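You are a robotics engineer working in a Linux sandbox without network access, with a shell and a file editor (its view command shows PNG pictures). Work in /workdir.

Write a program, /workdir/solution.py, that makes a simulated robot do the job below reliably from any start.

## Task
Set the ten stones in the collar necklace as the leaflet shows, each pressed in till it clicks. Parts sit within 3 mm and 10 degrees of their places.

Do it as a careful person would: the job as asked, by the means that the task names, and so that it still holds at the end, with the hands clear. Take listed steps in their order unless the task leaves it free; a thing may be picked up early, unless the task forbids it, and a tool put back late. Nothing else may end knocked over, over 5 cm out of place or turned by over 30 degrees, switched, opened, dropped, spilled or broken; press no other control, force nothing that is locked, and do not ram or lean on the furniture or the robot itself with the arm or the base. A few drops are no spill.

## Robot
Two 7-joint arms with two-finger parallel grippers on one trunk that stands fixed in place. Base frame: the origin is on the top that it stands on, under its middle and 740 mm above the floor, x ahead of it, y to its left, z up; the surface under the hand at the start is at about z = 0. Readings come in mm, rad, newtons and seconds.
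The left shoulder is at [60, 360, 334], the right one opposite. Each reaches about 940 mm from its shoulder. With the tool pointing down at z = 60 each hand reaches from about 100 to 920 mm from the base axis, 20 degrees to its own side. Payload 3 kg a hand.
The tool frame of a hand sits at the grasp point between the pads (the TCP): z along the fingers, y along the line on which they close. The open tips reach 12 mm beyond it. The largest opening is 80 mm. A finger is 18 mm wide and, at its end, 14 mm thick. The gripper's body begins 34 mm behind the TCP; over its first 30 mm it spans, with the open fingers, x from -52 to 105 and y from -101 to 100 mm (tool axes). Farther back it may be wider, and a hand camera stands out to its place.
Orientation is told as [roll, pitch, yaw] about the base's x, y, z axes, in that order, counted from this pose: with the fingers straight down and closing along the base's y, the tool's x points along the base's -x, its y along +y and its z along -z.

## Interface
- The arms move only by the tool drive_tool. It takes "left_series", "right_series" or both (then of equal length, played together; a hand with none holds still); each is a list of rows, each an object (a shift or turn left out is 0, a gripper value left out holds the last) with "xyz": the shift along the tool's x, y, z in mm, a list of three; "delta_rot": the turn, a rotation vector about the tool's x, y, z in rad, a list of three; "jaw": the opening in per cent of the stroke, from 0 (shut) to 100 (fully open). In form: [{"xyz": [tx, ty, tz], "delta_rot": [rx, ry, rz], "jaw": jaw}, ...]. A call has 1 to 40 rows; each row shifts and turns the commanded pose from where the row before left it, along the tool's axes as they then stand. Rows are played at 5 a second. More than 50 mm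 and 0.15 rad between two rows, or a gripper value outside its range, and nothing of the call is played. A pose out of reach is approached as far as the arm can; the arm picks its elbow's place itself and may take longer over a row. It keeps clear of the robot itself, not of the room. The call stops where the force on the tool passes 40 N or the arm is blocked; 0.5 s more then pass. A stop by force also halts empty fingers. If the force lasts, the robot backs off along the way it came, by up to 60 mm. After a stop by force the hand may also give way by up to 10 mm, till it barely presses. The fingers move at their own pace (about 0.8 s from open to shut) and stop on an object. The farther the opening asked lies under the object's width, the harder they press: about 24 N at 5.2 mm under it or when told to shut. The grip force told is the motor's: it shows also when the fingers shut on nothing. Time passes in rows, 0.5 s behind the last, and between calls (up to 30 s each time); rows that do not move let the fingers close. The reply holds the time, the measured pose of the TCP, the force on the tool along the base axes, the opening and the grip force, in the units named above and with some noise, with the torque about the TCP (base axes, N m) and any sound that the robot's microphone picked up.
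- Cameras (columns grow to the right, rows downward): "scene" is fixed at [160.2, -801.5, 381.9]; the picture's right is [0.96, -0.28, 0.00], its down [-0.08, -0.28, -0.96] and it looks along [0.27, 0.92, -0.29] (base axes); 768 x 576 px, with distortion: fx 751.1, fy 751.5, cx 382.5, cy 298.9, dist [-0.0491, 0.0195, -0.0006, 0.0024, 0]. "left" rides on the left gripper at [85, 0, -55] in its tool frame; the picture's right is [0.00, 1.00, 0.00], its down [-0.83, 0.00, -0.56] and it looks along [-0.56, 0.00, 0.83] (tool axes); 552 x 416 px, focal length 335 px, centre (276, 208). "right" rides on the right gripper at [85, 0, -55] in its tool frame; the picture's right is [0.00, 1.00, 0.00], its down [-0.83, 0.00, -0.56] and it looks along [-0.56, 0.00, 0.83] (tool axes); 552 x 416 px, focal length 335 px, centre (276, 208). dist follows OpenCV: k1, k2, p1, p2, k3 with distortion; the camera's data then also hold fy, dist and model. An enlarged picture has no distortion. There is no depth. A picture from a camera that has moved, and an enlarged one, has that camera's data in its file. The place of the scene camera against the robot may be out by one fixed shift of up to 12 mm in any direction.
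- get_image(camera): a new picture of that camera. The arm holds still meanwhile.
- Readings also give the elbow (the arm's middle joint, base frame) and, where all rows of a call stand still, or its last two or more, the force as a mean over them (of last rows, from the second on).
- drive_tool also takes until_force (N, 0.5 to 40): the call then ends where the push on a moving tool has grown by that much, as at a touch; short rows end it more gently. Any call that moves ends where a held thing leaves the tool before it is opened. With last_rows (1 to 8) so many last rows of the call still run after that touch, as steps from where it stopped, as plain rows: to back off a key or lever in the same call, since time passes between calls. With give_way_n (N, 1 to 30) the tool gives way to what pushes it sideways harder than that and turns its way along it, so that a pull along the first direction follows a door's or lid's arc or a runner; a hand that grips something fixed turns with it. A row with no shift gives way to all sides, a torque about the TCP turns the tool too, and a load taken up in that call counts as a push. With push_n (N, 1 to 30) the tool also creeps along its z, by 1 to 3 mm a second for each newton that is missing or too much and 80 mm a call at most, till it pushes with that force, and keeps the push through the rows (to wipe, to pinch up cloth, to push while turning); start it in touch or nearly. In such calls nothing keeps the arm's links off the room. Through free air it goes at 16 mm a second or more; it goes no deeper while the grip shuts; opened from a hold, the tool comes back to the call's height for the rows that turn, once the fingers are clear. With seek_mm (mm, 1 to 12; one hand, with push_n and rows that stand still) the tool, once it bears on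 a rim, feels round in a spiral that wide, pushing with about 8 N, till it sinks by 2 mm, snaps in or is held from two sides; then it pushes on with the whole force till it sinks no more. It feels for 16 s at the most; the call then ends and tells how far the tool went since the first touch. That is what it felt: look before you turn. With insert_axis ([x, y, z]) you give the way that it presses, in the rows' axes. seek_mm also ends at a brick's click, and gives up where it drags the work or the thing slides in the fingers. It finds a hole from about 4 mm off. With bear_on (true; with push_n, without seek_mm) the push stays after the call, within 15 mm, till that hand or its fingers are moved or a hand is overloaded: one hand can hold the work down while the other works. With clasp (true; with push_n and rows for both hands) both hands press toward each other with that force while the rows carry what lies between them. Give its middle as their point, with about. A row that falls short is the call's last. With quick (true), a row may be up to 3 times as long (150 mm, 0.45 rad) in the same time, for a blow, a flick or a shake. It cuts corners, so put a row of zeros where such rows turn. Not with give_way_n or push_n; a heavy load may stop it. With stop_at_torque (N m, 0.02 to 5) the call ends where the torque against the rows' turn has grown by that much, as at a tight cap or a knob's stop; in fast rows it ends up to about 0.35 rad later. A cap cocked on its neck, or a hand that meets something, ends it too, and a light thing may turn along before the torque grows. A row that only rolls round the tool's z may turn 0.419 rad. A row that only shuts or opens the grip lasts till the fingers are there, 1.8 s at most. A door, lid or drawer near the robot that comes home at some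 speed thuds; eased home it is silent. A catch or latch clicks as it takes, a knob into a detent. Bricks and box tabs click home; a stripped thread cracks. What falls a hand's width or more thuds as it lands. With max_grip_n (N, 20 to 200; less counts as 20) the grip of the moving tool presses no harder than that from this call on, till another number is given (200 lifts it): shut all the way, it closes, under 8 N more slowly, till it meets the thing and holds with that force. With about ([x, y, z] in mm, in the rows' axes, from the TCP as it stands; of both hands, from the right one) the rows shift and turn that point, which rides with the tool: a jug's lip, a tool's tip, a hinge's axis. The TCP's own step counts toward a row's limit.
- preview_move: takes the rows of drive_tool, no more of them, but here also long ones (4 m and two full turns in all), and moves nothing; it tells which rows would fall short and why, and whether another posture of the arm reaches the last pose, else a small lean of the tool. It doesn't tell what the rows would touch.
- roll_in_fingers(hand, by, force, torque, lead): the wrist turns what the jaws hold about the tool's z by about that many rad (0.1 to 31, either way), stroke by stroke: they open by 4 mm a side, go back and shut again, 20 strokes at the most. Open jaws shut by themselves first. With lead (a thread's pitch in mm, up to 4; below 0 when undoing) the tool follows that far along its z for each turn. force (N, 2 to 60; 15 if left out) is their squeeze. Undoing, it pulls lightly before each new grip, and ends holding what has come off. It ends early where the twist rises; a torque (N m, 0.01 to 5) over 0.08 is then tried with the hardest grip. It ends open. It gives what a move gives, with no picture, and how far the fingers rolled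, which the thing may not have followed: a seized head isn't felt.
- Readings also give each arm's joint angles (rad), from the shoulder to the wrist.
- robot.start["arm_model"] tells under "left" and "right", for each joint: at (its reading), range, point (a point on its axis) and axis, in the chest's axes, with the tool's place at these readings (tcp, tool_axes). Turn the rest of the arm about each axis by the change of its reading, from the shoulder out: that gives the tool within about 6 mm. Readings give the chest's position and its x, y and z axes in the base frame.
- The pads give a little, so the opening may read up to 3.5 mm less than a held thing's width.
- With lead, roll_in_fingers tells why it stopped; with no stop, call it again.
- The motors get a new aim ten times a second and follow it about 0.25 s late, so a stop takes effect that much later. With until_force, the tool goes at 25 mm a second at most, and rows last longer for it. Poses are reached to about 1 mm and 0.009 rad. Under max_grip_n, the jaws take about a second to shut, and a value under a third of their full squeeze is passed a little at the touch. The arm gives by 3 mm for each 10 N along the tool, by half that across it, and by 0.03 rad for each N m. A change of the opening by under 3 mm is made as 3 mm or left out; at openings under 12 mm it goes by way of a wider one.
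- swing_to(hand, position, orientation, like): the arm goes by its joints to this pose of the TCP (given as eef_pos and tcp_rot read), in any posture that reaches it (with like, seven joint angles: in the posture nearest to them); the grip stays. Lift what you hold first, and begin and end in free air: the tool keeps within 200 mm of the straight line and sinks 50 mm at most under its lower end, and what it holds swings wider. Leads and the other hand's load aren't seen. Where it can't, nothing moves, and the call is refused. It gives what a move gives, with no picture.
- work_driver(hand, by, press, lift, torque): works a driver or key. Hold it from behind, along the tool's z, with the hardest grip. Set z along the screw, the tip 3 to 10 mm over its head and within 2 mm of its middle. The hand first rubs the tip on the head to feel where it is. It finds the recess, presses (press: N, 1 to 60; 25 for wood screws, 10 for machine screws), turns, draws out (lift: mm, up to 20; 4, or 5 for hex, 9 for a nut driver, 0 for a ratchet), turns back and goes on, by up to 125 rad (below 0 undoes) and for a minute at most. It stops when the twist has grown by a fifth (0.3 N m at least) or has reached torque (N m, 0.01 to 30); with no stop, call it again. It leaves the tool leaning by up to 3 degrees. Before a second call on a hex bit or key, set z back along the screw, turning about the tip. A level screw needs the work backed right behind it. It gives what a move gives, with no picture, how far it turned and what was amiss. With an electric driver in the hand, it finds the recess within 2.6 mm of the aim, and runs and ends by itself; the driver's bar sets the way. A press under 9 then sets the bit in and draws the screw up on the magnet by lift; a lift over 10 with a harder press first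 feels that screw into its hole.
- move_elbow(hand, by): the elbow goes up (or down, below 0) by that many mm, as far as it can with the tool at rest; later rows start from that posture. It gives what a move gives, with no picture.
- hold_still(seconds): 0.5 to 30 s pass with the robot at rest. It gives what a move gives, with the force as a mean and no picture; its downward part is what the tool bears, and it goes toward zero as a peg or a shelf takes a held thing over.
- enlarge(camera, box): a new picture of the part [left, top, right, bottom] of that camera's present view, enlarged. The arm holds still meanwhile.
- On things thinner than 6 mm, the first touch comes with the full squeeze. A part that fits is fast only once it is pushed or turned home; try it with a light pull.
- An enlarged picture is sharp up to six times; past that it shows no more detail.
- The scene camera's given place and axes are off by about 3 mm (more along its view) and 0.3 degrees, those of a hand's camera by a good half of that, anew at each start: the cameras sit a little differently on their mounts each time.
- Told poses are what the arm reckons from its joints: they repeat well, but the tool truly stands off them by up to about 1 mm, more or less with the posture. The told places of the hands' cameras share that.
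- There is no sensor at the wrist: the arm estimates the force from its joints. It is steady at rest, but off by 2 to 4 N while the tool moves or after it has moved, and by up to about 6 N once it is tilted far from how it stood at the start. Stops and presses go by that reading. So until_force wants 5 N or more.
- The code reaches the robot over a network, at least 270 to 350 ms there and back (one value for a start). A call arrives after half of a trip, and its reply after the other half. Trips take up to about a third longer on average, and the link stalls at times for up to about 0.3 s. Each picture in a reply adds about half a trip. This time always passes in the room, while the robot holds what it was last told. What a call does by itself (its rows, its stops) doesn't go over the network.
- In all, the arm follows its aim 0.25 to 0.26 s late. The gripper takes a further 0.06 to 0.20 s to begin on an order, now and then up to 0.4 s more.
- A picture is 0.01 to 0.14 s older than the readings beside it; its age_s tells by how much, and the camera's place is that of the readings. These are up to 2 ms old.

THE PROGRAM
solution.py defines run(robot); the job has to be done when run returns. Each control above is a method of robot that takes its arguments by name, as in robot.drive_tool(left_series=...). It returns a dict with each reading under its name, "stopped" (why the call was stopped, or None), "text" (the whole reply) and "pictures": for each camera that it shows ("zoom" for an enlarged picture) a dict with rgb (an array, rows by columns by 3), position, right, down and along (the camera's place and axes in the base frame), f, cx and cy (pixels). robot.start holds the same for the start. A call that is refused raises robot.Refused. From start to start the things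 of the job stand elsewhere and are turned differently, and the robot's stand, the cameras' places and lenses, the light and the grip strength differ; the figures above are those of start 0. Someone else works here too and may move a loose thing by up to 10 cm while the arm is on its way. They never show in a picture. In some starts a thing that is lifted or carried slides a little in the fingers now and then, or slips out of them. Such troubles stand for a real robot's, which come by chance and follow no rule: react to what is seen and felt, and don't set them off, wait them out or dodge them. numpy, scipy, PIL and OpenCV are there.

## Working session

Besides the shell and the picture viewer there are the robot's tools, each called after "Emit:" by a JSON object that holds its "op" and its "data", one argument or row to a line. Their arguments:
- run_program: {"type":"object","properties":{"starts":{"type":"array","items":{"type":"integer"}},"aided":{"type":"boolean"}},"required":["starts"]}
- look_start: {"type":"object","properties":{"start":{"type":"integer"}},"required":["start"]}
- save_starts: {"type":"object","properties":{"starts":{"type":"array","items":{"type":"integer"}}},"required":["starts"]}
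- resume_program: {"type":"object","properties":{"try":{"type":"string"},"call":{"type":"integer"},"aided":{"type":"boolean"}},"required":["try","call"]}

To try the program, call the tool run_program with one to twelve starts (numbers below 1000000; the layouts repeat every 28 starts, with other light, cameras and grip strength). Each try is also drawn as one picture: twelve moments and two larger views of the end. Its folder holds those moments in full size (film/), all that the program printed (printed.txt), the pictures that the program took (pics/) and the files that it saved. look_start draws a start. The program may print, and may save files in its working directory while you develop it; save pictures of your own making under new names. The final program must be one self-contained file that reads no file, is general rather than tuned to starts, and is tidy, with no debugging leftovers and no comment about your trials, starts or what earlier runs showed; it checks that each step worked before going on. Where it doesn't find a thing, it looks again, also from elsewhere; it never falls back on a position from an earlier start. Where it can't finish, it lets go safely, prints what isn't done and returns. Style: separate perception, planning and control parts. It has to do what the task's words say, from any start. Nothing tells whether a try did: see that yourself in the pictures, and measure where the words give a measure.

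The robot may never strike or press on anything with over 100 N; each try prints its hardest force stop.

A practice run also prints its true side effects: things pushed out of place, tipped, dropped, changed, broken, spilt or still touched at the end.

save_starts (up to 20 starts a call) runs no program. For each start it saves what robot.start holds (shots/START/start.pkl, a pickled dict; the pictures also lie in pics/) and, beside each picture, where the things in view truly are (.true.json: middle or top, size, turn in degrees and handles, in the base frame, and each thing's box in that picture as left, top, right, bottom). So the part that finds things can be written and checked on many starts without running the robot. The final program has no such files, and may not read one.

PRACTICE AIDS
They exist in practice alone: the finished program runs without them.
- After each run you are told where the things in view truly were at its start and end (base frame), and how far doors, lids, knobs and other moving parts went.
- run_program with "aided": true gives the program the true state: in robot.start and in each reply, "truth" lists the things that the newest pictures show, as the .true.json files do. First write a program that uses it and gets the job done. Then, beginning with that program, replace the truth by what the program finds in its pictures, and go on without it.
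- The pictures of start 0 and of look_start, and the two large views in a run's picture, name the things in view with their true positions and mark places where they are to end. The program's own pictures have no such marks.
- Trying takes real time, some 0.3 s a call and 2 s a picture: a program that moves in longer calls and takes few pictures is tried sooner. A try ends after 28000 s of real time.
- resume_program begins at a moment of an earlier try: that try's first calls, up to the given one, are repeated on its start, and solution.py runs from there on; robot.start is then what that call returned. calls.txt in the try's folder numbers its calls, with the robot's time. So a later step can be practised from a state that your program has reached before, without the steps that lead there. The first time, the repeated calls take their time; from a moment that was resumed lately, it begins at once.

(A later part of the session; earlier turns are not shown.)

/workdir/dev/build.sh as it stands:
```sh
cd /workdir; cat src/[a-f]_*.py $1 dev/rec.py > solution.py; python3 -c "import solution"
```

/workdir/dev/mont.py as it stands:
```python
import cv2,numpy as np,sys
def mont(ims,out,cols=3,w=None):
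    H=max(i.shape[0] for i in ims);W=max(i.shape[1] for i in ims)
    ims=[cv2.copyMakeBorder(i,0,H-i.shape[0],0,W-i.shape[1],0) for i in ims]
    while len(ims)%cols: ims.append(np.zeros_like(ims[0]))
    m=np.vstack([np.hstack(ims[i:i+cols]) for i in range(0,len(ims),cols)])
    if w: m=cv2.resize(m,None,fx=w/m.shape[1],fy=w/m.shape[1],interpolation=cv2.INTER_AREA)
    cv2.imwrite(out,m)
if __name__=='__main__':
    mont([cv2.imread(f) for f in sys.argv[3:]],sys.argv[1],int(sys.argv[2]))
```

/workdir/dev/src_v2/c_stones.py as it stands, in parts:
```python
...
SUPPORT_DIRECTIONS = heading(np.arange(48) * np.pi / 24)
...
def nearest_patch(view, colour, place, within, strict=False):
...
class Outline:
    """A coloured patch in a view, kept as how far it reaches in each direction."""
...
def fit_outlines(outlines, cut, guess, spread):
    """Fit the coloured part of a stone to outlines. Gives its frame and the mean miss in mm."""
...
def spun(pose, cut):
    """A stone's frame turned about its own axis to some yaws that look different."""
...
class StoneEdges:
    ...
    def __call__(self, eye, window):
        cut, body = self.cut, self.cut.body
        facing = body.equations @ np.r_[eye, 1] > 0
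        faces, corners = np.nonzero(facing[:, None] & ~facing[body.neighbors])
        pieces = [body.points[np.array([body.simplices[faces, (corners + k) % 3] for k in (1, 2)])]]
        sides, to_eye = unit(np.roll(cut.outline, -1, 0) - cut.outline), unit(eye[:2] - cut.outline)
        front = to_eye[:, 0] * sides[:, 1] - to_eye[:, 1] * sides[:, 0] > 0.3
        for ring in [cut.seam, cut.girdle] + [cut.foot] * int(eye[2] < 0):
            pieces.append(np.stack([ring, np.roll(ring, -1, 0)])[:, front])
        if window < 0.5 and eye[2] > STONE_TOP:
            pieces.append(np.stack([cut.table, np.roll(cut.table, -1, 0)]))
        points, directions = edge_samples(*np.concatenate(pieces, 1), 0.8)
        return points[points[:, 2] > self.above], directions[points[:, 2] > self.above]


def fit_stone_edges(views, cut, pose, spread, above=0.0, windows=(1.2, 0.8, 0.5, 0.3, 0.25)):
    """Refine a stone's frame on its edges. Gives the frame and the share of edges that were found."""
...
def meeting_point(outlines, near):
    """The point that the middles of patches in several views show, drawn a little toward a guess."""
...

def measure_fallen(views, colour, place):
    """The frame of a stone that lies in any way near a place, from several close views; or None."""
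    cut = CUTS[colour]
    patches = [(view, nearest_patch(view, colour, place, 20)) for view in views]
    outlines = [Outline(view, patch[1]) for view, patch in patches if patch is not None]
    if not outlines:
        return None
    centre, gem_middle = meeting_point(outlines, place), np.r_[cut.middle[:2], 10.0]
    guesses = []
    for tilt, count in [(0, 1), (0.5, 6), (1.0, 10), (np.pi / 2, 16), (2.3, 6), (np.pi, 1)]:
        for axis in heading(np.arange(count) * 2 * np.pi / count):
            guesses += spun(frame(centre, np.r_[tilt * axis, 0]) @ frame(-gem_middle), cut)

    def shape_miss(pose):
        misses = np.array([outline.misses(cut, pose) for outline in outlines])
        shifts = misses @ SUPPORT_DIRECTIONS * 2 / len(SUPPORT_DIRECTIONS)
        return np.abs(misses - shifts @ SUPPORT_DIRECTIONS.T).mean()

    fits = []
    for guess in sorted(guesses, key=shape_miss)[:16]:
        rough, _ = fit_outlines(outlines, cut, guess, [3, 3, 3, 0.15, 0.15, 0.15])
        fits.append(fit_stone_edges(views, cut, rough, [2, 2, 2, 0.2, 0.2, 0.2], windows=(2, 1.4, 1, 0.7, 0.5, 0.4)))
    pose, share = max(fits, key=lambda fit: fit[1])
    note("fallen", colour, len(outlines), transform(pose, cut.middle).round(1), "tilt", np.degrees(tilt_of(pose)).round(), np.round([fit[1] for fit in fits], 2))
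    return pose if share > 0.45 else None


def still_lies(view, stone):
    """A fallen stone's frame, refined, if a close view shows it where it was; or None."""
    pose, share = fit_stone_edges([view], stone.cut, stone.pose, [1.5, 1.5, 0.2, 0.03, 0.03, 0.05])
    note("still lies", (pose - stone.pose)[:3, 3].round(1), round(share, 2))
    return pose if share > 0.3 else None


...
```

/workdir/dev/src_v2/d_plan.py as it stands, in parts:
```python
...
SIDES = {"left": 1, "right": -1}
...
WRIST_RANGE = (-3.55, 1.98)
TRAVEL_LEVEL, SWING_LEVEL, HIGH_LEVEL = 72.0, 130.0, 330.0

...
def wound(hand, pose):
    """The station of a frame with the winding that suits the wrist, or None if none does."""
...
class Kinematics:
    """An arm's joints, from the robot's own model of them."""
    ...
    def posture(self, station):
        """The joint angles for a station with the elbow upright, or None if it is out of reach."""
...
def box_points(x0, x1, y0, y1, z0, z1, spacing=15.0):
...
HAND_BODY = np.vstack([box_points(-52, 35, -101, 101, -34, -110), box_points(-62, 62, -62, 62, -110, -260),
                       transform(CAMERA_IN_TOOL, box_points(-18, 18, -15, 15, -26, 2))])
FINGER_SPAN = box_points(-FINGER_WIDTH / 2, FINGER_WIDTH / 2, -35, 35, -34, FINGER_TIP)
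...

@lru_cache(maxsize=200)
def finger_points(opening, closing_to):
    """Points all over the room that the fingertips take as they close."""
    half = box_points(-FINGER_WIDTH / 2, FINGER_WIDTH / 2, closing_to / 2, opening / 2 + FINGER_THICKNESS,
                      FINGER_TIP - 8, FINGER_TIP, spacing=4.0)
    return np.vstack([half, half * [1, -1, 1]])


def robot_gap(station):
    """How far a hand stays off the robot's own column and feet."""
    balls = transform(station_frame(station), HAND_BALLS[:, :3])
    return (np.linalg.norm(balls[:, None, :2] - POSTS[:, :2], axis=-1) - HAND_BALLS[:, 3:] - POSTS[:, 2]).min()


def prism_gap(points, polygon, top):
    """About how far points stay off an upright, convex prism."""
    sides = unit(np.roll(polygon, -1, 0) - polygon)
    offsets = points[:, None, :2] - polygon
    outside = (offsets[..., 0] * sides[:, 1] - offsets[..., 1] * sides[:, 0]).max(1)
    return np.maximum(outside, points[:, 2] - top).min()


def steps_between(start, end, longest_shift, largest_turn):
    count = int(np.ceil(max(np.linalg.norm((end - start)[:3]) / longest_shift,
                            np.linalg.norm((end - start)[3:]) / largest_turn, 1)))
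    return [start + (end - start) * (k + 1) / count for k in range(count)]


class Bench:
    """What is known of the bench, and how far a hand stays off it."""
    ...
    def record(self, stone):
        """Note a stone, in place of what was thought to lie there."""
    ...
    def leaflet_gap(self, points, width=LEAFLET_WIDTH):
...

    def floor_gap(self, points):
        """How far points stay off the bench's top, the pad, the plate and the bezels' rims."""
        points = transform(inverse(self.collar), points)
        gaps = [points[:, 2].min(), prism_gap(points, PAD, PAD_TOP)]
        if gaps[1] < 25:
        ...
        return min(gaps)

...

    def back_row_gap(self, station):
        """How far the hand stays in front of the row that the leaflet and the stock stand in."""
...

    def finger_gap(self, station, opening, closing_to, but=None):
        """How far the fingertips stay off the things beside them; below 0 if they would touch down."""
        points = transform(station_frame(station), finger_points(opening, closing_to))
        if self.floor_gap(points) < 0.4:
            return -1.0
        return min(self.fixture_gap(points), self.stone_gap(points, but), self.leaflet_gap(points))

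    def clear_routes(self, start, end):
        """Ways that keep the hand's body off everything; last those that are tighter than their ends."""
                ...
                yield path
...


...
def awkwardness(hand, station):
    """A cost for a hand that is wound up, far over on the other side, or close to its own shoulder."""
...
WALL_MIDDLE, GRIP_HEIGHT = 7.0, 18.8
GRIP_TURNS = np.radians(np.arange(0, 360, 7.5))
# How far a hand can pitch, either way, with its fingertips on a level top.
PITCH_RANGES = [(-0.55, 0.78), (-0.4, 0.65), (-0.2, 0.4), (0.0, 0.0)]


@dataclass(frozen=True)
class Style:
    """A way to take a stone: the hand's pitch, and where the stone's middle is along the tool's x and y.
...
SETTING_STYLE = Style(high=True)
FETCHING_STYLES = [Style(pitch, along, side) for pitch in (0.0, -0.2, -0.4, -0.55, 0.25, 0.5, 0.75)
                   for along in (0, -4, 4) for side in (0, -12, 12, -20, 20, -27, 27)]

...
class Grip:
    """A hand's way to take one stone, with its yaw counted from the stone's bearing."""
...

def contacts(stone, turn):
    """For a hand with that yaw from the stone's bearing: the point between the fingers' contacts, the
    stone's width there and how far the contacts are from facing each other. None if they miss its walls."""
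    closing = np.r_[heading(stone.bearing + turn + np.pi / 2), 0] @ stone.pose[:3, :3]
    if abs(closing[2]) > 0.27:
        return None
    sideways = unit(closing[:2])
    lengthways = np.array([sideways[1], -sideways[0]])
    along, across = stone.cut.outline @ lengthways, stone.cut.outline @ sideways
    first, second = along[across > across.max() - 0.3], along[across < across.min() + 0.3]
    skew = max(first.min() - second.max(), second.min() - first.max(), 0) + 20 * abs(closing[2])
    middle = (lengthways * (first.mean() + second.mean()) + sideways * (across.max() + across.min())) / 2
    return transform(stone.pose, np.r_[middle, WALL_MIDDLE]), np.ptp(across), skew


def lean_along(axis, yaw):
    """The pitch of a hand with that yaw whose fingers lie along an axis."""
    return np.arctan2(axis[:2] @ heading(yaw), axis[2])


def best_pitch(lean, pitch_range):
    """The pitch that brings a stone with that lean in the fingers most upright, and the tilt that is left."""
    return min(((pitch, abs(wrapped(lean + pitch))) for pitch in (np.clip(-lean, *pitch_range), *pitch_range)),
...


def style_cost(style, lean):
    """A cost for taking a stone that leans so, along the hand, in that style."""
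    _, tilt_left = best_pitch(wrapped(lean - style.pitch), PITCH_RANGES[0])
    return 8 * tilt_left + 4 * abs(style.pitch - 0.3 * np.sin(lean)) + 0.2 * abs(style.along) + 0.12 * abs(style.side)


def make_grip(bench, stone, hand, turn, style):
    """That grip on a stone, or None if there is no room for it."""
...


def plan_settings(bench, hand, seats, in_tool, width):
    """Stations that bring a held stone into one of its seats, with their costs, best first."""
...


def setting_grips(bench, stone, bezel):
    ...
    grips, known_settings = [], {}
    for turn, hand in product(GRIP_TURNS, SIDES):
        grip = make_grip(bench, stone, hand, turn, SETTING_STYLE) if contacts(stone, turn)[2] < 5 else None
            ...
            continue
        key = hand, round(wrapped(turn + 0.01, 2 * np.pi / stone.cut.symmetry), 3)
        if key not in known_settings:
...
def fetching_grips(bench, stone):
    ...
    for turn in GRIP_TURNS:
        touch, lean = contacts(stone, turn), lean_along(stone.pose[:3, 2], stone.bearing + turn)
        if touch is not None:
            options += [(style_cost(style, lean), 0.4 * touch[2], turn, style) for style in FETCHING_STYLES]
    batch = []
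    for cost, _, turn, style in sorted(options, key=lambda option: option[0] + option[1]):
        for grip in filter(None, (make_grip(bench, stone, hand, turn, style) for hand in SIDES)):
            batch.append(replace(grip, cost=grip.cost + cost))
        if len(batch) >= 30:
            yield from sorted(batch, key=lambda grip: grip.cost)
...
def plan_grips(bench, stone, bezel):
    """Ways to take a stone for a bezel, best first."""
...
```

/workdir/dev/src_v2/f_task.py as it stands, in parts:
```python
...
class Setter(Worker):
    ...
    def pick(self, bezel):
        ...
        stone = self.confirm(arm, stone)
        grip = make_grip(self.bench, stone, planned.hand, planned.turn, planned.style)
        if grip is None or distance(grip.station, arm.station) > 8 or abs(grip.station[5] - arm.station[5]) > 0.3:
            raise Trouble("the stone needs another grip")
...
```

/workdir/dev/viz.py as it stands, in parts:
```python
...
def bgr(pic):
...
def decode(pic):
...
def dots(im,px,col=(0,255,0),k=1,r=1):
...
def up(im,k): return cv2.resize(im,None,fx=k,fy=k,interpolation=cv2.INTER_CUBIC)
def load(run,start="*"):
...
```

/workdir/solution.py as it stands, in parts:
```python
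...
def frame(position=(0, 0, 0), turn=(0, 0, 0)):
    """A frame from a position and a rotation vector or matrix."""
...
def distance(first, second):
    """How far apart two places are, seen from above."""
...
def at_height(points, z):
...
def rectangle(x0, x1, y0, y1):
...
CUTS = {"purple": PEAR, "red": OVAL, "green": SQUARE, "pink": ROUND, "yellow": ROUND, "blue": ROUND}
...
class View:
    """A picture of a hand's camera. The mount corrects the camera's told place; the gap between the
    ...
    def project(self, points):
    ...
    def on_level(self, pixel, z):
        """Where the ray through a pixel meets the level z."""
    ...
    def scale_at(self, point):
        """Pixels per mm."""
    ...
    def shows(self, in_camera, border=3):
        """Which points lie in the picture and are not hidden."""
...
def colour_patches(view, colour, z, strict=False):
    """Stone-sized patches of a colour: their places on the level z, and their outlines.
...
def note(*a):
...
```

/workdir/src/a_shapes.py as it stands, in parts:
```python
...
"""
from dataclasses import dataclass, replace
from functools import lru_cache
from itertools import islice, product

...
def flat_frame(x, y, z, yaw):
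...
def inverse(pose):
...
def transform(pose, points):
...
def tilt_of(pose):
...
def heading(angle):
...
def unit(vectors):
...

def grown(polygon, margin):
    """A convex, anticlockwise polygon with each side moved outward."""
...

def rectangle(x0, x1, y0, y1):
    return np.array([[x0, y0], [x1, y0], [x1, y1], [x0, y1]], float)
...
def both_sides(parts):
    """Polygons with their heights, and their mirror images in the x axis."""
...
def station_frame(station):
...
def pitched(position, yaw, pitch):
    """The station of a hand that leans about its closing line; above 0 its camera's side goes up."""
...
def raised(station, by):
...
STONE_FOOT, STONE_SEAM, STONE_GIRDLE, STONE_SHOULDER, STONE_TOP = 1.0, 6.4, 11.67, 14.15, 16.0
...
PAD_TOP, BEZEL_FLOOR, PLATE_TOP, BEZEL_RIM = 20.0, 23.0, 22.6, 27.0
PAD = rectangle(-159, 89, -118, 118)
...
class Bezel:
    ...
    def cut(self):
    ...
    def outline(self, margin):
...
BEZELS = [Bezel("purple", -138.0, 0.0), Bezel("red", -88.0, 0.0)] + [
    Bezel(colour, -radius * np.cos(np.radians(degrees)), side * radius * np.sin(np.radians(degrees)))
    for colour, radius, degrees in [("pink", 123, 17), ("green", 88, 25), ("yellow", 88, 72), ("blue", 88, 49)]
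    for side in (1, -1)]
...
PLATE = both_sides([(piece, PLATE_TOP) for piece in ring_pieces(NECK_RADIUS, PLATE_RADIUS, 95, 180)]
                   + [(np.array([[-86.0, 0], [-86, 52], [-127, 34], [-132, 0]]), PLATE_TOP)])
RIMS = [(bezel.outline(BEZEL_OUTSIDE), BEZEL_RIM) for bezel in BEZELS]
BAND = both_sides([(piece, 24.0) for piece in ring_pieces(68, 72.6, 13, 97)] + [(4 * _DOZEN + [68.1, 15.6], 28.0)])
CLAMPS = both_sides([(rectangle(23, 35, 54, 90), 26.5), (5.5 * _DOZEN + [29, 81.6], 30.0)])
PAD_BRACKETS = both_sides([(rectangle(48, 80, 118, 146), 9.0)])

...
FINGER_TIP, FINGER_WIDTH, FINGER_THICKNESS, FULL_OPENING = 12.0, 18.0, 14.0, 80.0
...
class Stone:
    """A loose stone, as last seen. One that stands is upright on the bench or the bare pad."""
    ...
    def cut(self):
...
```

View /tmp/a.png

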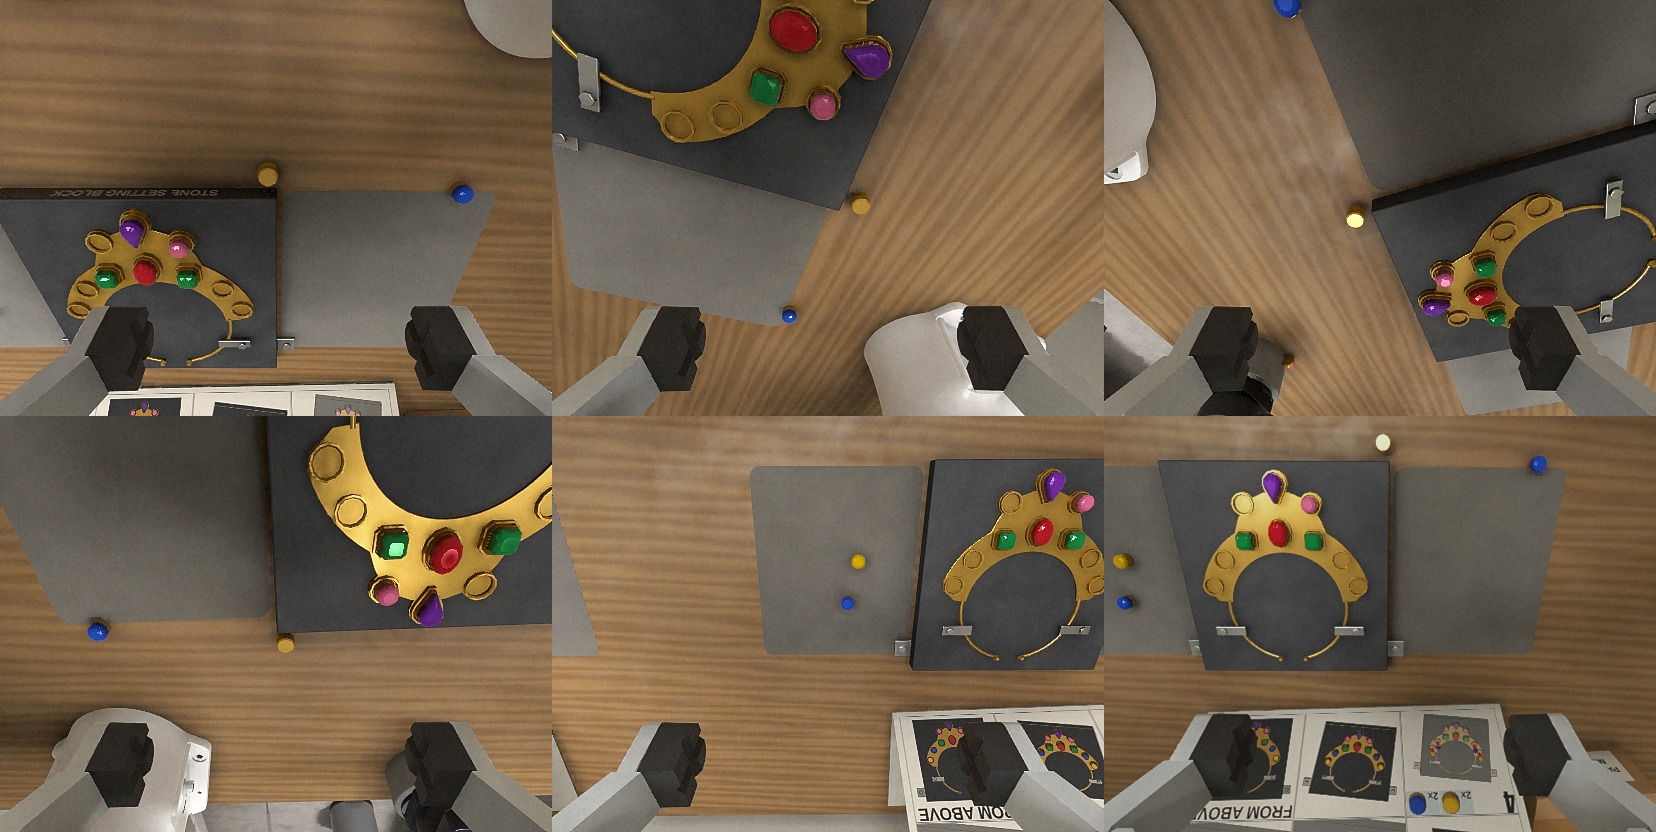

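```bash
cd /workdir && python3 - <<'EOF'
p='src/d_plan.py';s=open(p).read()
def sub(a,b,new):
    global s
    i=s.index(a);j=s.index(b,i);s=s[:i]+new+s[j:]
s=s.replace('TRAVEL_LEVEL, SWING_LEVEL, HIGH_LEVEL = 72.0,','TRAVEL_LEVEL, SWING_LEVEL, HIGH_LEVEL = 66.0,')
sub('@lru_cache(maxsize=200)','def robot_gap','''@lru_cache(maxsize=200)
def finger_points(opening, closing_to):
    """Points all over the room that the fingertips take as they close. They are thicker farther back."""
    half = np.vstack([box_points(-FINGER_WIDTH / 2, FINGER_WIDTH / 2, closing_to / 2, opening / 2 + thickness,
                                 back, front, spacing=4.6)
                      for back, front, thickness in [(3, FINGER_TIP, FINGER_THICKNESS), (-7, -3, 17)]])
    return np.vstack([half, half * [1, -1, 1]])


''')
sub('def prism_gap','def steps_between','''class Prisms:
    """Upright prisms, from their convex, anticlockwise outlines and their heights."""

    def __init__(self, parts):
        count = max((len(polygon) for polygon, _ in parts), default=1)
        self.tops = np.array([top for _, top in parts])
        self.corners, self.normals = np.zeros((2, len(parts), count, 2))
        for index, (polygon, _) in enumerate(parts):
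            self.corners[index] = np.resize(polygon, (count, 2))
            self.normals[index] = np.resize(side_normals(polygon), (count, 2))
        self.offsets = (self.corners * self.normals).sum(-1)

    def beside_and_above(self, points, reach):
        """For each point and each prism within reach of them: how far the point is beside and above it."""
        near = ((self.corners.min(1) < points[:, :2].max(0) + reach)
                & (self.corners.max(1) > points[:, :2].min(0) - reach)).all(1)
        beside = (self.normals[near] @ points[:, :2].T - self.offsets[near, :, None]).max(1)
        return beside, points[:, 2] - self.tops[near, None]

    def gap(self, points):
        """About how far points stay off the prisms, up to 20 mm."""
        return np.maximum(*self.beside_and_above(points, 20)).min(initial=20)

    def headroom(self, points):
        """How far points can sink till they touch a prism, or come within 1.2 mm of its side."""
        beside, above = self.beside_and_above(points, 1.2)
        return above[beside < 1.2].min(initial=np.inf)


FLOOR = Prisms([(PAD, PAD_TOP)] + PLATE + RIMS + BAND + CLAMPS)


@lru_cache(maxsize=20)
def fixtures(filled):
    """What a hand keeps well off: the pad's sides, its brackets, and the stones that are set."""
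    return Prisms([(PAD, PAD_TOP - 8)] + PAD_BRACKETS
                  + [(bezel.outline(0), BEZEL_FLOOR + STONE_TOP) for bezel in filled])


''')
sub('    def floor_gap','    def back_row_gap','''    def headroom(self, points):
        """How far points can sink till they touch the bench's top, the pad or the collar."""
        return min(points[:, 2].min(), FLOOR.headroom(transform(inverse(self.collar), points)))

    def fixture_gap(self, points):
        return fixtures(tuple(self.filled)).gap(transform(inverse(self.collar), points))

    def stone_gap(self, points, but=None):
        near = [stone.corners for stone in self.loose
                if stone is not but and np.linalg.norm(points - stone.middle, axis=1).min() < 40]
        return Prisms([(corners[ConvexHull(corners[:, :2]).vertices, :2], corners[:, 2].max())
                       for corners in near]).gap(points)

    def body_gap(self, station):
        """How far the hand, but for its fingertips, stays off everything."""
        pose = station_frame(station)
        body = transform(pose, HAND_BODY)
        low = body[body[:, 2] < 60]
        gaps = [robot_gap(station) + 2, self.leaflet_gap(body), self.leaflet_gap(transform(pose, FINGER_SPAN))]
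        if len(low) and min(gaps) > 0:
            gaps += [self.fixture_gap(low), self.stone_gap(low), low[:, 2].min(),
                     FLOOR.gap(transform(inverse(self.collar), low))]
        return min(gaps)

''')
sub('    def finger_gap','    def clear_routes','''    def finger_gap(self, station, opening, closing_to, but=None):
        """How far the fingertips stay off the things beside them; below 0 if they would touch down."""
        points = transform(station_frame(station), finger_points(opening, closing_to))
        if self.headroom(points) < 0.4:
            return -1.0
        return min(self.fixture_gap(points), self.stone_gap(points, but), self.leaflet_gap(points))

''')
sub('def contacts','def lean_along','''def contacts(stone, turn):
    """For a hand with that yaw from the stone's bearing: the point between the fingers' contacts, the
    stone's width there and a cost for how badly the contacts face each other. None if they would not hold."""
    closing = np.r_[heading(stone.bearing + turn + np.pi / 2), 0] @ stone.pose[:3, :3]
    width = np.ptp(stone.cut.body.points @ closing)
    if abs(closing[2]) > 0.93:
        return stone.middle, width, 30 + 100 * (1 - abs(closing[2]))
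    if abs(closing[2]) > 0.45:
        return None
    sideways = unit(closing[:2])
    lengthways = np.array([sideways[1], -sideways[0]])
    along, across = stone.cut.outline @ lengthways, stone.cut.outline @ sideways
    first, second = along[across > across.max() - 0.3], along[across < across.min() + 0.3]
    skew = max(first.min() - second.max(), second.min() - first.max(), 0) + 20 * abs(closing[2])
    middle = (lengthways * (first.mean() + second.mean()) + sideways * (across.max() + across.min())) / 2
    return transform(stone.pose, np.r_[middle, WALL_MIDDLE]), width, skew


''')
sub('def lean_along','def best_pitch','''def lean_along(axis, yaw):
    """The pitch of a hand with that yaw whose fingers lie along an axis; 0 if it closes along the axis."""
    forward = axis[:2] @ heading(yaw)
    return np.arctan2(forward, axis[2]) if np.hypot(forward, axis[2]) > 0.5 else 0.0


''')
sub('def make_grip','def plan_settings','''def make_grips(bench, stone, turn, style):
    """That grip on a stone for each hand that can do it; none if there is no room for it."""
    touch = contacts(stone, turn)
    if touch is None:
        return []
    centre, width, skew = touch
    station = pitched(np.zeros(3), stone.bearing + turn, style.pitch)
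    pose = station_frame(station)
    depth = GRIP_HEIGHT - WALL_MIDDLE if style.high else 6
    pose[:3, 3] = station[:3] = centre - transform(pose, [style.along, style.side, depth])
    span, closing_to = round(width + 2 * abs(style.side)), 0 if style.side else round(width)
    lift = 0 if style.high else max(1.5 - bench.headroom(transform(pose, finger_points(span + 6, closing_to))), 0)
    station = raised(station, lift)
    if lift > 5.5 or robot_gap(station) < 1:
        return []
    extra = next((extra for extra in (14, 10, 6) if span + extra <= FULL_OPENING
                  and bench.finger_gap(station, span + extra, closing_to, stone) > 1 + extra / 5), None)
    body_room = 0 if extra is None else bench.body_gap(station)
    if body_room < 3:
        return []
    cost = 0.5 * skew + 0.15 * (width - 17) + 0.2 * (14 - extra) + 0.15 * lift ** 2
    cost += 0.2 * max(15 - min(body_room, bench.back_row_gap(station)), 0) + 0.4 * max(6 - robot_gap(station), 0)
    stations = {hand: wound(hand, station_frame(station)) for hand in SIDES}
    return [Grip(hand, turn, style, station, span + extra, width, cost + awkwardness(hand, station))
            for hand, station in stations.items() if station is not None]


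''')
sub('    for turn, hand in product(GRIP_TURNS, SIDES):','        key = hand','''    turns = [turn for turn in GRIP_TURNS if contacts(stone, turn)[2] < 5]
    for grip in (grip for turn in turns for grip in make_grips(bench, stone, turn, SETTING_STYLE)):
        hand, turn = grip.hand, grip.turn
''')
s=s.replace('''        for grip in filter(None, (make_grip(bench, stone, hand, turn, style) for hand in SIDES)):
            batch.append(replace(grip, cost=grip.cost + cost))
''','''        batch += [replace(grip, cost=grip.cost + cost) for grip in make_grips(bench, stone, turn, style)]
''')
open(p,'w').write(s)

p='src/a_shapes.py';s=open(p).read()
sub('def grown','def rectangle','''def side_normals(polygon):
    """The outward normals of an anticlockwise polygon's sides."""
    return unit(np.roll(polygon, -1, 0) - polygon)[:, ::-1] * [1, -1]


def grown(polygon, margin):
    """A convex, anticlockwise polygon with each side moved outward."""
    after = side_normals(polygon)
    before = np.roll(after, 1, 0)
    return polygon + margin * (after + before) / (1 + (after * before).sum(1))[:, None]


''')
open(p,'w').write(s)

p='src/c_stones.py';s=open(p).read()
s=s.replace('''        sides, to_eye = unit(np.roll(cut.outline, -1, 0) - cut.outline), unit(eye[:2] - cut.outline)
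        front = to_eye[:, 0] * sides[:, 1] - to_eye[:, 1] * sides[:, 0] > 0.3
''','''        front = (side_normals(cut.outline) * unit(eye[:2] - cut.outline)).sum(1) > 0.3
''')
open(p,'w').write(s)

p='src/f_task.py';s=open(p).read()
s=s.replace('''        grip = make_grip(self.bench, stone, planned.hand, planned.turn, planned.style)
''','''        grips = make_grips(self.bench, stone, planned.turn, planned.style)
        grip = next((grip for grip in grips if grip.hand == arm.hand), None)
''')
open(p,'w').write(s)
EOF
sh dev/build.sh; cat > dev/o11.py <<'EOF'
from viz import *
from solution import *
import time
S.note=lambda *a: None
st=pickle.load(open('/workdir/shots/13/start.pkl','rb'))
K={h:S.Kinematics(st,h) for h in S.SIDES}
R_=pickle.load(open('rest.pkl','rb'));bad=[];T=0;costs=[]
for i,(k,kind,pose) in enumerate(R_):
    col=flat_frame([345,395][i//10%2],[-40,10,60][i//20%3],0,0)
    b=Bench(col,flat_frame(col[0,3]+160,col[1,3],0,0));b.filled=BEZELS[:k]
    s=Stone(BEZELS[k].colour,col@pose,False);b.record(s)
    t=time.time()
    g=next((g for g in plan_grips(b,s,BEZELS[k]) if K[g.hand].posture(g.station) is not None),None)
    t=time.time()-t;T+=t
    if g is None: bad.append(i);print(i,kind,BEZELS[k],transform(pose,s.cut.middle).round(),round(np.degrees(tilt_of(pose))),round(np.degrees(s.bearing)),round(t,1))
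    else: costs.append(g.cost)
print(len(bad),'of',len(R_),T,np.percentile(costs,[10,50,75,90,97]))
EOF
cd dev; time python3 o11.py
```

```text
8 edge left blue stone [ 33. 129.   8.] 91 89 0.7
17 plate right yellow stone [-97. -23.  31.] 91 150 2.1
29 plate right blue stone [-100.   43.   30.] 175 34 5.3
43 edge right pink stone [  28. -130.    8.] 91 135 0.7
67 plate right yellow stone [-66.  18.  31.] 0 120 3.4
94 plate left green stone [-107.   16.   31.] 91 127 2.9
137 plate right yellow stone [-113.  -10.   31.] 91 53 2.3
144 plate left green stone [-109.   15.   31.] 0 119 2.9
148 edge left blue stone [ 89. 131.   8.] 91 -3 1.0
149 plate right blue stone [-145.  -20.   28.] 0 -78 1.7
152 plate left pink stone [-138.   35.   28.] 91 12 0.8
166 plate left yellow stone [-136.  -21.   28.] 91 75 0.9
175 plate right green stone [-124.  -17.   31.] 91 -62 2.6
179 plate right blue stone [-103.  -19.   31.] 91 -128 2.3
185 plate right green stone [-110.  -12.   33.] 16 -150 5.4
205 plate right green stone [-110.    0.   35.] 68 178 2.3
210 edge middle purple stone [ 91. 130.   8.] 91 -159 0.8
224 edge left green stone [-170.   28.    9.] 120 -52 0.6
228 plate left blue stone [-106.   21.   30.] 180 -1 5.4
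230 edge middle purple stone [ 34. 134.   8.] 0 -131 1.7
231 edge middle red stone [ 16. 130.  10.] 91 91 0.8
235 edge right green stone [-172.    0.    9.] 91 -123 0.7
247 plate right yellow stone [-84. -19.  35.] 0 64 7.9
248 plate left blue stone [-106.  -16.   31.] 0 81 3.2
256 edge left yellow stone [  35. -130.    8.] 0 97 1.6
259 plate right blue stone [-29. -83.  46.] 0 -109 8.0
269 edge right blue stone [  90. -127.    8.] 91 3 0.8
285 edge right green stone [  34. -132.    9.] 91 -77 0.8
289 plate right blue stone [-54.  46.  31.] 0 150 3.4
292 edge left pink stone [ 89. 130.   8.] 91 88 1.0
296 edge left yellow stone [-171.   72.    8.] 91 -38 0.7
298 edge left blue stone [  6. 130.   9.] 126 169 0.6
304 edge left green stone [ -85. -129.   10.] 91 50 0.7
318 plate left blue stone [-73.  57.  31.] 126 164 2.4
323 edge right pink stone [ 90. 130.   8.] 91 105 0.8
326 plate left yellow stone [-68.  12.  31.] 126 -33 2.5
327 edge right yellow stone [-168.  -40.    9.] 118 98 0.6
329 plate right blue stone [-55.  45.  31.] 0 51 3.5
333 plate right pink stone [-118.  -14.   31.] 91 -67 2.3
335 plate right green stone [-89.  19.  36.] 151 52 5.8
336 plate left yellow stone [-99. -54.  27.] 180 1 2.1
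347 plate right yellow stone [-88.   5.  46.] 0 162 8.8
349 edge right blue stone [-170.   38.    8.] 91 -120 0.7
359 edge right blue stone [  39. -127.    7.] 180 -55 1.4
374 edge left green stone [  31. -131.    9.] 91 -97 0.8
375 plate right green stone [-99.  38.  33.] 81 8 3.1
378 plate left blue stone [-75. -17.  33.] 18 89 6.1
386 plate left yellow stone [-99.  33.  33.] 18 -10 5.9
387 plate right yellow stone [-99.  42.  33.] 17 21 5.8
49 of 400 200.2295925617218 [ 0.807  6.418 14.071 19.417 21.485]
real	3m20.587s
user	3m20.510s
sys	0m0.212s
```

```bash
cd /workdir/dev && cat > t21.py <<'EOF'
from viz import *
from solution import *
D=load(18,13);L=D['log']
col=[c for c in D['calls'] if c['fn']=='measure_fallen'][0]['collars'][0]
out=[]
for l in L:
    p=decode(l['pic']) if l['who'][-1]=='picture' or l['who'][-1]=='close_up' else None
    if p is None: continue
    v=View(p,np.eye(4),80,None)
    for sy in(1,-1):
        P=transform(col,[63,128*sy,3]);c=transform(inverse(v.pose),P)
        if v.shows(c[None],45)[0] and sy*(transform(inverse(col),v.pose[:3,3])[1])>110: out.append((v.scale_at(P),l,v,sy))
out.sort(key=lambda o:-o[0]);ims=[]
for sc,l,v,sy in out[:40:5]:
    k=6;c=v.project(transform(col,[63,128*sy,3])).astype(int);r=int(25*sc)
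    im=bgr(l['pic']);k=max(int(200/r),1);im=up(im,k)
    for z,cc in((0,(0,255,0)),):
        dots(im,v.project(transform(col,at_height(rectangle(53,73,118*sy,139*sy),z))),cc,k=k,r=2)
    dots(im,v.project(transform(col,[[63,130*sy,z] for z in (3,6,9)])),(0,0,255),k=k,r=2)
    ims.append(cv2.resize(im[max(c[1]-r,0)*k:(c[1]+r)*k,max(c[0]-r,0)*k:(c[0]+r)*k],(400,400)));print(round(sc,1))
mont(ims,'/tmp/a.png',4)
EOF
python3 t21.py
```

```text
2.0
0.8
0.8
```

View /tmp/a.png

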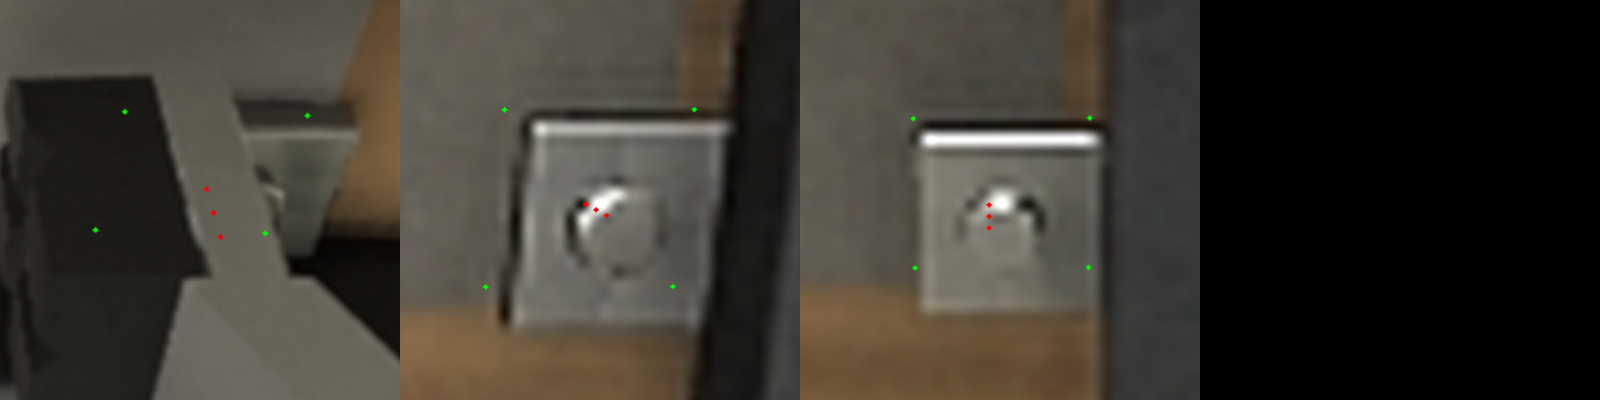

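```bash
cd /workdir && python3 - <<'EOF'
p='src/a_shapes.py';s=open(p).read()
s=s.replace('''PAD_BRACKETS = both_sides([(rectangle(48, 80, 118, 146), 9.0)])''','''PAD_BRACKETS = both_sides([(rectangle(52, 77, 118, 140), 6.5), (5.5 * _DOZEN + [64.5, 128.5], 10.0)])''')
open(p,'w').write(s)
p='src/d_plan.py';s=open(p).read()
s=s.replace("PLATE + RIMS + BAND + CLAMPS)","PLATE + RIMS + BAND + CLAMPS + PAD_BRACKETS)")
s=s.replace('''    """What a hand keeps well off: the pad's sides, its brackets, and the stones that are set."""
    return Prisms([(PAD, PAD_TOP - 8)] + PAD_BRACKETS
                  + [(bezel.outline(0), BEZEL_FLOOR + STONE_TOP) for bezel in filled])
''','''    """What a hand keeps well off: the pad's sides and the stones that are set."""
    return Prisms([(PAD, PAD_TOP - 8)] + [(bezel.outline(0), BEZEL_FLOOR + STONE_TOP) for bezel in filled])
''')
s=s.replace('''stone's width there and a cost for how badly the contacts face each other. None if they would not hold."""''','''stone's width there and a cost for how badly the contacts face each other."""''')
s=s.replace('''    if abs(closing[2]) > 0.93:
        return stone.middle, width, 30 + 100 * (1 - abs(closing[2]))
    if abs(closing[2]) > 0.45:
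        return None
''','''    if abs(closing[2]) > 0.45:
        return stone.middle, width, 30 + min(150 * (1 - abs(closing[2])), 25)
''')
s=s.replace('''    touch = contacts(stone, turn)
    if touch is None:
        return []
    centre, width, skew = touch
''','''    centre, width, skew = contacts(stone, turn)
''')
s=s.replace('''        touch, lean = contacts(stone, turn), lean_along(stone.pose[:3, 2], stone.bearing + turn)
        if touch is not None:
            options += [(style_cost(style, lean), 0.4 * touch[2], turn, style) for style in FETCHING_STYLES]
''','''        skew, lean = contacts(stone, turn)[2], lean_along(stone.pose[:3, 2], stone.bearing + turn)
        options += [(style_cost(style, lean), 0.4 * skew, turn, style) for style in FETCHING_STYLES]
''')
s=s.replace("for along in (0, -4, 4) for","for along in (0, -4, 4, -7, 7) for")
s=s.replace("0.2 * abs(style.along)","0.08 * style.along ** 2")
s=s.replace('''finger_points(span + 6, closing_to))), 0)''','''finger_points(span + 4, closing_to))), 0)''')
s=s.replace('''    extra = next((extra for extra in (14, 10, 6) if span + extra <= FULL_OPENING
                  and bench.finger_gap(station, span + extra, closing_to, stone) > 1 + extra / 5), None)
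    body_room = 0 if extra is None else bench.body_gap(station)
    if body_room < 3:
        return []
    cost = 0.5 * skew + 0.15 * (width - 17) + 0.2 * (14 - extra) + 0.15 * lift ** 2
''','''    fitting = takewhile(lambda play: span + play.extra <= FULL_OPENING
                        and bench.finger_gap(station, span + play.extra, closing_to, stone) > play.room, PLAYS)
    play = max(fitting, default=None)
    body_room = 0 if play is None else bench.body_gap(station)
    if body_room < 3 or style.high and play is PLAYS[0]:
        return []
    cost = 0.5 * skew + 0.15 * (width - 17) + play.cost + 0.15 * lift ** 2
''')
s=s.replace("station, span + extra, width, cost + awkwardness","station, span + play.extra, width, cost + awkwardness")
s=s.replace('''PITCH_RANGES = [(-0.55, 0.78), (-0.4, 0.65), (-0.2, 0.4), (0.0, 0.0)]
''','''PITCH_RANGES = [(-0.55, 0.78), (-0.4, 0.65), (-0.2, 0.4), (0.0, 0.0)]
# How much wider than a stone the fingers open, the room that they then want beside them, and a cost.
Play = namedtuple("Play", "extra room cost")
PLAYS = [Play(4, 0.3, 12.0), Play(6, 2.2, 1.6), Play(10, 3.0, 0.8), Play(14, 3.8, 0.0)]
''')
open(p,'w').write(s)
p='src/a_shapes.py';s=open(p).read()
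s=s.replace("from itertools import islice, product","from itertools import islice, product, takewhile").replace("from dataclasses","from collections import namedtuple\nfrom dataclasses")
open(p,'w').write(s)
EOF
sh dev/build.sh; cd dev; python3 rest.py; time python3 o11.py
```

```text
(array([120,  38,  30,   8,   1,   5, 115,  31,  14,  38]), array([  0,   5,  15,  25,  40,  60,  80, 100, 130, 170, 181]))
8 edge left blue stone [ 33. 129.   8.] 91 89 2.3
17 plate right yellow stone [-97. -23.  31.] 91 150 5.4
43 edge right pink stone [  28. -130.    8.] 91 135 2.3
94 plate left green stone [-107.   16.   31.] 91 127 5.9
137 plate right yellow stone [-113.  -10.   31.] 91 53 5.3
144 plate left green stone [-109.   15.   31.] 0 119 5.1
184 plate left green stone [-106.  -16.   31.] 91 -118 5.7
244 plate left green stone [-114.   15.   31.] 0 18 4.8
299 edge right blue stone [  42. -131.    8.] 91 -79 2.2
307 plate right yellow stone [-88.  20.  33.] 126 -25 6.9
336 edge left yellow stone [ 29. 127.   8.] 0 138 2.5
357 edge right yellow stone [  42. -130.    8.] 91 -84 2.4
358 edge left blue stone [  43. -129.    8.] 91 -74 2.5
13 of 400 168.58448910713196 [ 0.895  5.687 14.874 20.946 30.03 ]
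real	2m48.970s
user	2m48.652s
sys	0m0.432s
```

```bash
cd /workdir/dev && cat > t22.py <<'EOF'
from viz import *
from solution import *
D=load(18,16)
L=D['log']
col=[c for c in D['calls'] if c['fn']=='measure_fallen'][0]['collars'][0]
i0=[i for i,l in enumerate(L) if l['n']>=470][0]
W=[l for l in L[i0:] if l['who'][-1]=='picture'][:16]
P=np.array([218,173,8.])
for l in W:
    v=View(decode(l['pic']),np.eye(4),80,col)
    sh=v.shows(transform(inverse(v.pose),P[None]))[0]
    ps=colour_patches(v,'yellow',8.0)
    hit=[p for p in ps if distance(p[0],P)<10]
    others=[transform(inverse(col),v.on_level(v.project(p[0]),28))[:2].round().tolist() for p in ps if distance(p[0],P)>=10]
    c=v.project(P).astype(int);r=int(10*v.scale_at(P))
    lg=v.log[max(c[1]-r,0):c[1]+r,max(c[0]-r,0):c[0]+r].reshape(-1,3)
    print(l['n'],sh,len(hit),np.percentile(lg[:,2]-lg[:,1],[2,10,30,50]).round(2) if len(lg) and sh else '',others)
EOF
python3 t22.py
```

```text
475 True 1 [-1.41 -1.13 -0.82 -0.78] [[-70.0, -59.0], [-80.0, -35.0], [-93.0, -34.0], [-88.0, 38.0], [-148.0, 8.0]]
478 True 0 [-1.32 -1.16 -0.81 -0.75] [[-35.0, 76.0]]
480 True 1 [-1.47 -1.28 -0.61 -0.38] [[-321.0, -46.0], [-79.0, -33.0], [-78.0, 42.0]]
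484 True 0 [-1.29 -1.   -0.77 -0.64] [[-74.0, -36.0]]
486 False 0  [[-33.0, 71.0], [-56.0, -196.0]]
489 True 0 [-0.5  -0.37 -0.24 -0.19] [[324.0, 220.0], [-56.0, -179.0]]
495 True 1 [-1.32 -1.2  -0.85 -0.81] [[-55.0, -195.0], [-92.0, -13.0]]
498 True 0 [-0.4  -0.33 -0.21 -0.11] [[-56.0, -180.0], [-329.0, -62.0]]
501 False 0  [[-50.0, -204.0]]
504 False 0  [[288.0, 174.0], [-75.0, 47.0]]
507 True 1 [-1.35 -1.23 -0.85 -0.82] [[-51.0, -191.0]]
512 True 0 [-1.05 -0.85 -0.76 -0.73] [[-52.0, -185.0]]
517 False 0  [[-54.0, -204.0]]
520 True 0 [-0.92 -0.66 -0.28 -0.12] [[-79.0, -29.0], [-327.0, -54.0]]
524 False 0  [[-65.0, -206.0]]
545 False 0  [[-27.0, 82.0], [-82.0, 29.0]]
```

```bash
cd /workdir && python3 - <<'EOF'
p='src/c_stones.py';s=open(p).read()
def sub(a,b,new):
    global s
    i=s.index(a);j=s.index(b,i);s=s[:i]+new+s[j:]
sub('def measure_fallen','def still_lies','''def lying_guesses(cut, centre):
    """Frames of a stone that is tilted and turned in all sorts of ways, with its gem's middle at a point."""
    guesses = []
    for tilt, count in [(0, 1), (0.5, 6), (1.0, 10), (np.pi / 2, 16), (2.3, 6), (np.pi, 1)]:
        for axis in heading(np.arange(count) * 2 * np.pi / count):
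            guesses += spun(frame(centre, np.r_[tilt * axis, 0]) @ frame(-np.r_[cut.middle[:2], 10.0]), cut)
    return guesses


def measure_fallen(views, colour, place):
    """The frame of a stone that lies in any way near a place, from several close views; or None."""
    cut = CUTS[colour]
    patches = [(view, nearest_patch(view, colour, place, 20)) for view in views]
    outlines = [Outline(view, patch[1]) for view, patch in patches if patch is not None]
    if not outlines:
        return None

    def shape_miss(pose):
        misses = np.array([outline.misses(cut, pose) for outline in outlines])
        shifts = misses @ SUPPORT_DIRECTIONS * 2 / len(SUPPORT_DIRECTIONS)
        return np.abs(misses - shifts @ SUPPORT_DIRECTIONS.T).mean()

    def best_fit(guesses, wide_windows):
        return max((fit_stone_edges(views, cut, guess, [2, 2, 2, 0.2, 0.2, 0.2],
                                    windows=wide_windows + (2, 1.4, 1, 0.7, 0.5, 0.4)) for guess in guesses),
                   key=lambda fit: fit[1])

    guesses = sorted(lying_guesses(cut, meeting_point(outlines, place)), key=shape_miss)
    pose, share = best_fit((fit_outlines(outlines, cut, guess, [3, 3, 3, 0.15, 0.15, 0.15])[0]
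                            for guess in guesses[:16]), ())
    note("fallen first", round(share, 2))
    if share < 0.55:
        pose, share = best_fit([pose] + guesses, (4.5, 3.5, 2.7))
    note("fallen", colour, len(outlines), transform(pose, cut.middle).round(1), "tilt", np.degrees(tilt_of(pose)).round(), round(share, 2))
    return pose if share > 0.45 else None


''')
open(p,'w').write(s)
EOF
sh dev/build.sh; cat > dev/o12.py <<'EOF'
from viz import *
from solution import *
import time,glob
np.set_printoptions(precision=1)
for f in sorted(glob.glob('/workdir/runs/01[3-9]*/log.pkl')):
    D=pickle.load(open(f,'rb'))
    for c in D['calls']:
        if c['fn']!='measure_fallen' or 'collars' not in c: continue
        V=[]
        for i,p,g,k in zip(c['pics'],c['poses'],c['gaps'],c['collars']):
            v=View(decode(D['log'][i]['pic']),np.eye(4),g,k);v.pose=p;V.append(v)
        N=[];S.note=lambda *a:N.append(a)
        t=time.time();S.measure_fallen(V,*c['args']);t=time.time()-t
        old=None if c['out'] is None else (transform(c['out'],CUTS[c['args'][0]].middle),round(np.degrees(tilt_of(c['out']))))
        print(f[14:25],N[0][1:] if N else '',*(N[-1][1:] if N else ''),'| old',old,round(t,1))
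EOF
cd dev; python3 o12.py | sed 's/np.float64//g;s/array//g'
```

```text
016_start15 ((0.71),) pink 3 [237.5  26.9  34.9] tilt 0.0 0.71 | old (([237.5,  26.9,  34.9]), 0) 2.2
017_start6/ ((0.68),) green 3 [314.3  -2.3  32.1] tilt 0.0 0.68 | old (([314.3,  -2.3,  32.1]), 0) 1.7
018_start13 ((0.77),) purple 2 [266.   29.2  27.1] tilt 180.0 0.77 | old (([266. ,  29.2,  27.1]), 180) 1.4
018_start13 ((0.86),) purple 2 [392.5 -32.4  27.3] tilt 180.0 0.86 | old (([392.5, -32.4,  27.3]), 180) 1.4
018_start13 ((0.85),) purple 3 [394.2 -45.   27.2] tilt 180.0 0.85 | old (([394.2, -45. ,  27.2]), 180) 1.6
018_start13 ((0.88),) purple 3 [394.8 -45.9  27.1] tilt 180.0 0.88 | old (([394.8, -45.9,  27.1]), 180) 1.6
018_start13 ((0.89),) purple 3 [391.7 -47.3  27.3] tilt 180.0 0.89 | old (([391.7, -47.3,  27.3]), 180) 1.5
018_start13 ((0.85),) purple 3 [393.8 -43.7  27.3] tilt 180.0 0.85 | old (([393.8, -43.7,  27.3]), 180) 1.6
018_start13 ((0.88),) purple 3 [400.7 -39.1  27.3] tilt 180.0 0.88 | old (([400.7, -39.1,  27.3]), 180) 1.5
018_start13 ((0.78),) purple 3 [387.7 -37.2  27.8] tilt 90.0 0.78 | old (([387.7, -37.2,  27.8]), 90) 1.7
018_start13 ((0.87),) red 3 [336.5 -15.5  31.8] tilt 22.0 0.87 | old (([336.5, -15.5,  31.8]), 22) 1.3
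018_start13 ((0.78),) pink 3 [433.1 -23.7  28.6] tilt 90.0 0.78 | old (([433.1, -23.7,  28.6]), 90) 1.3
018_start13 ((0.6),) green 3 [ 399.6 -114.1   30.8] tilt 21.0 0.6 | old (([ 399.6, -114.1,   30.8]), 21) 1.2
018_start13 ((0.59),) yellow 3 [ 339.8 -202.6    8.6] tilt 137.0 0.59 | old (([ 339.8, -202.6,    8.6]), 137) 1.5
018_start13 ((0.82),) yellow 3 [381.8 -39.2  28.4] tilt 90.0 0.82 | old (([381.8, -39.2,  28.4]), 90) 1.3
018_start13 ((0.3),) yellow 3 [ 212.2 -209.2    8.7] tilt 91.0 0.75 | old None 6.5
018_start13 ((0.75),) yellow 3 [ 212.2 -209.1    8.6] tilt 90.0 0.75 | old (([ 212.2, -209.1,    8.6]), 90) 1.8
018_start13 ((0.72),) yellow 3 [ 219.5 -197.7    8.6] tilt 90.0 0.72 | old (([ 219.5, -197.7,    8.6]), 90) 1.9
018_start16 ((0.83),) purple 3 [242.8 122.9  27.8] tilt 90.0 0.83 | old (([242.8, 122.9,  27.8]), 90) 1.4
018_start16 ((0.69),) pink 2 [ 50.5 -16.7   8. ] tilt 90.0 0.69 | old (([ 50.5, -16.7,   8. ]), 90) 1.0
018_start16 ((0.78),) green 3 [360.1 -31.1  35.1] tilt 0.0 0.78 | old (([360.1, -31.1,  35.1]), 0) 1.1
018_start16 ((0.78),) blue 1 [235.   81.3  28. ] tilt 1.0 0.78 | old (([235. ,  81.3,  28. ]), 1) 0.8
018_start16 ((0.64),) blue 3 [276.7 146.7  28.5] tilt 91.0 0.64 | old (([276.7, 146.7,  28.5]), 91) 1.4
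```

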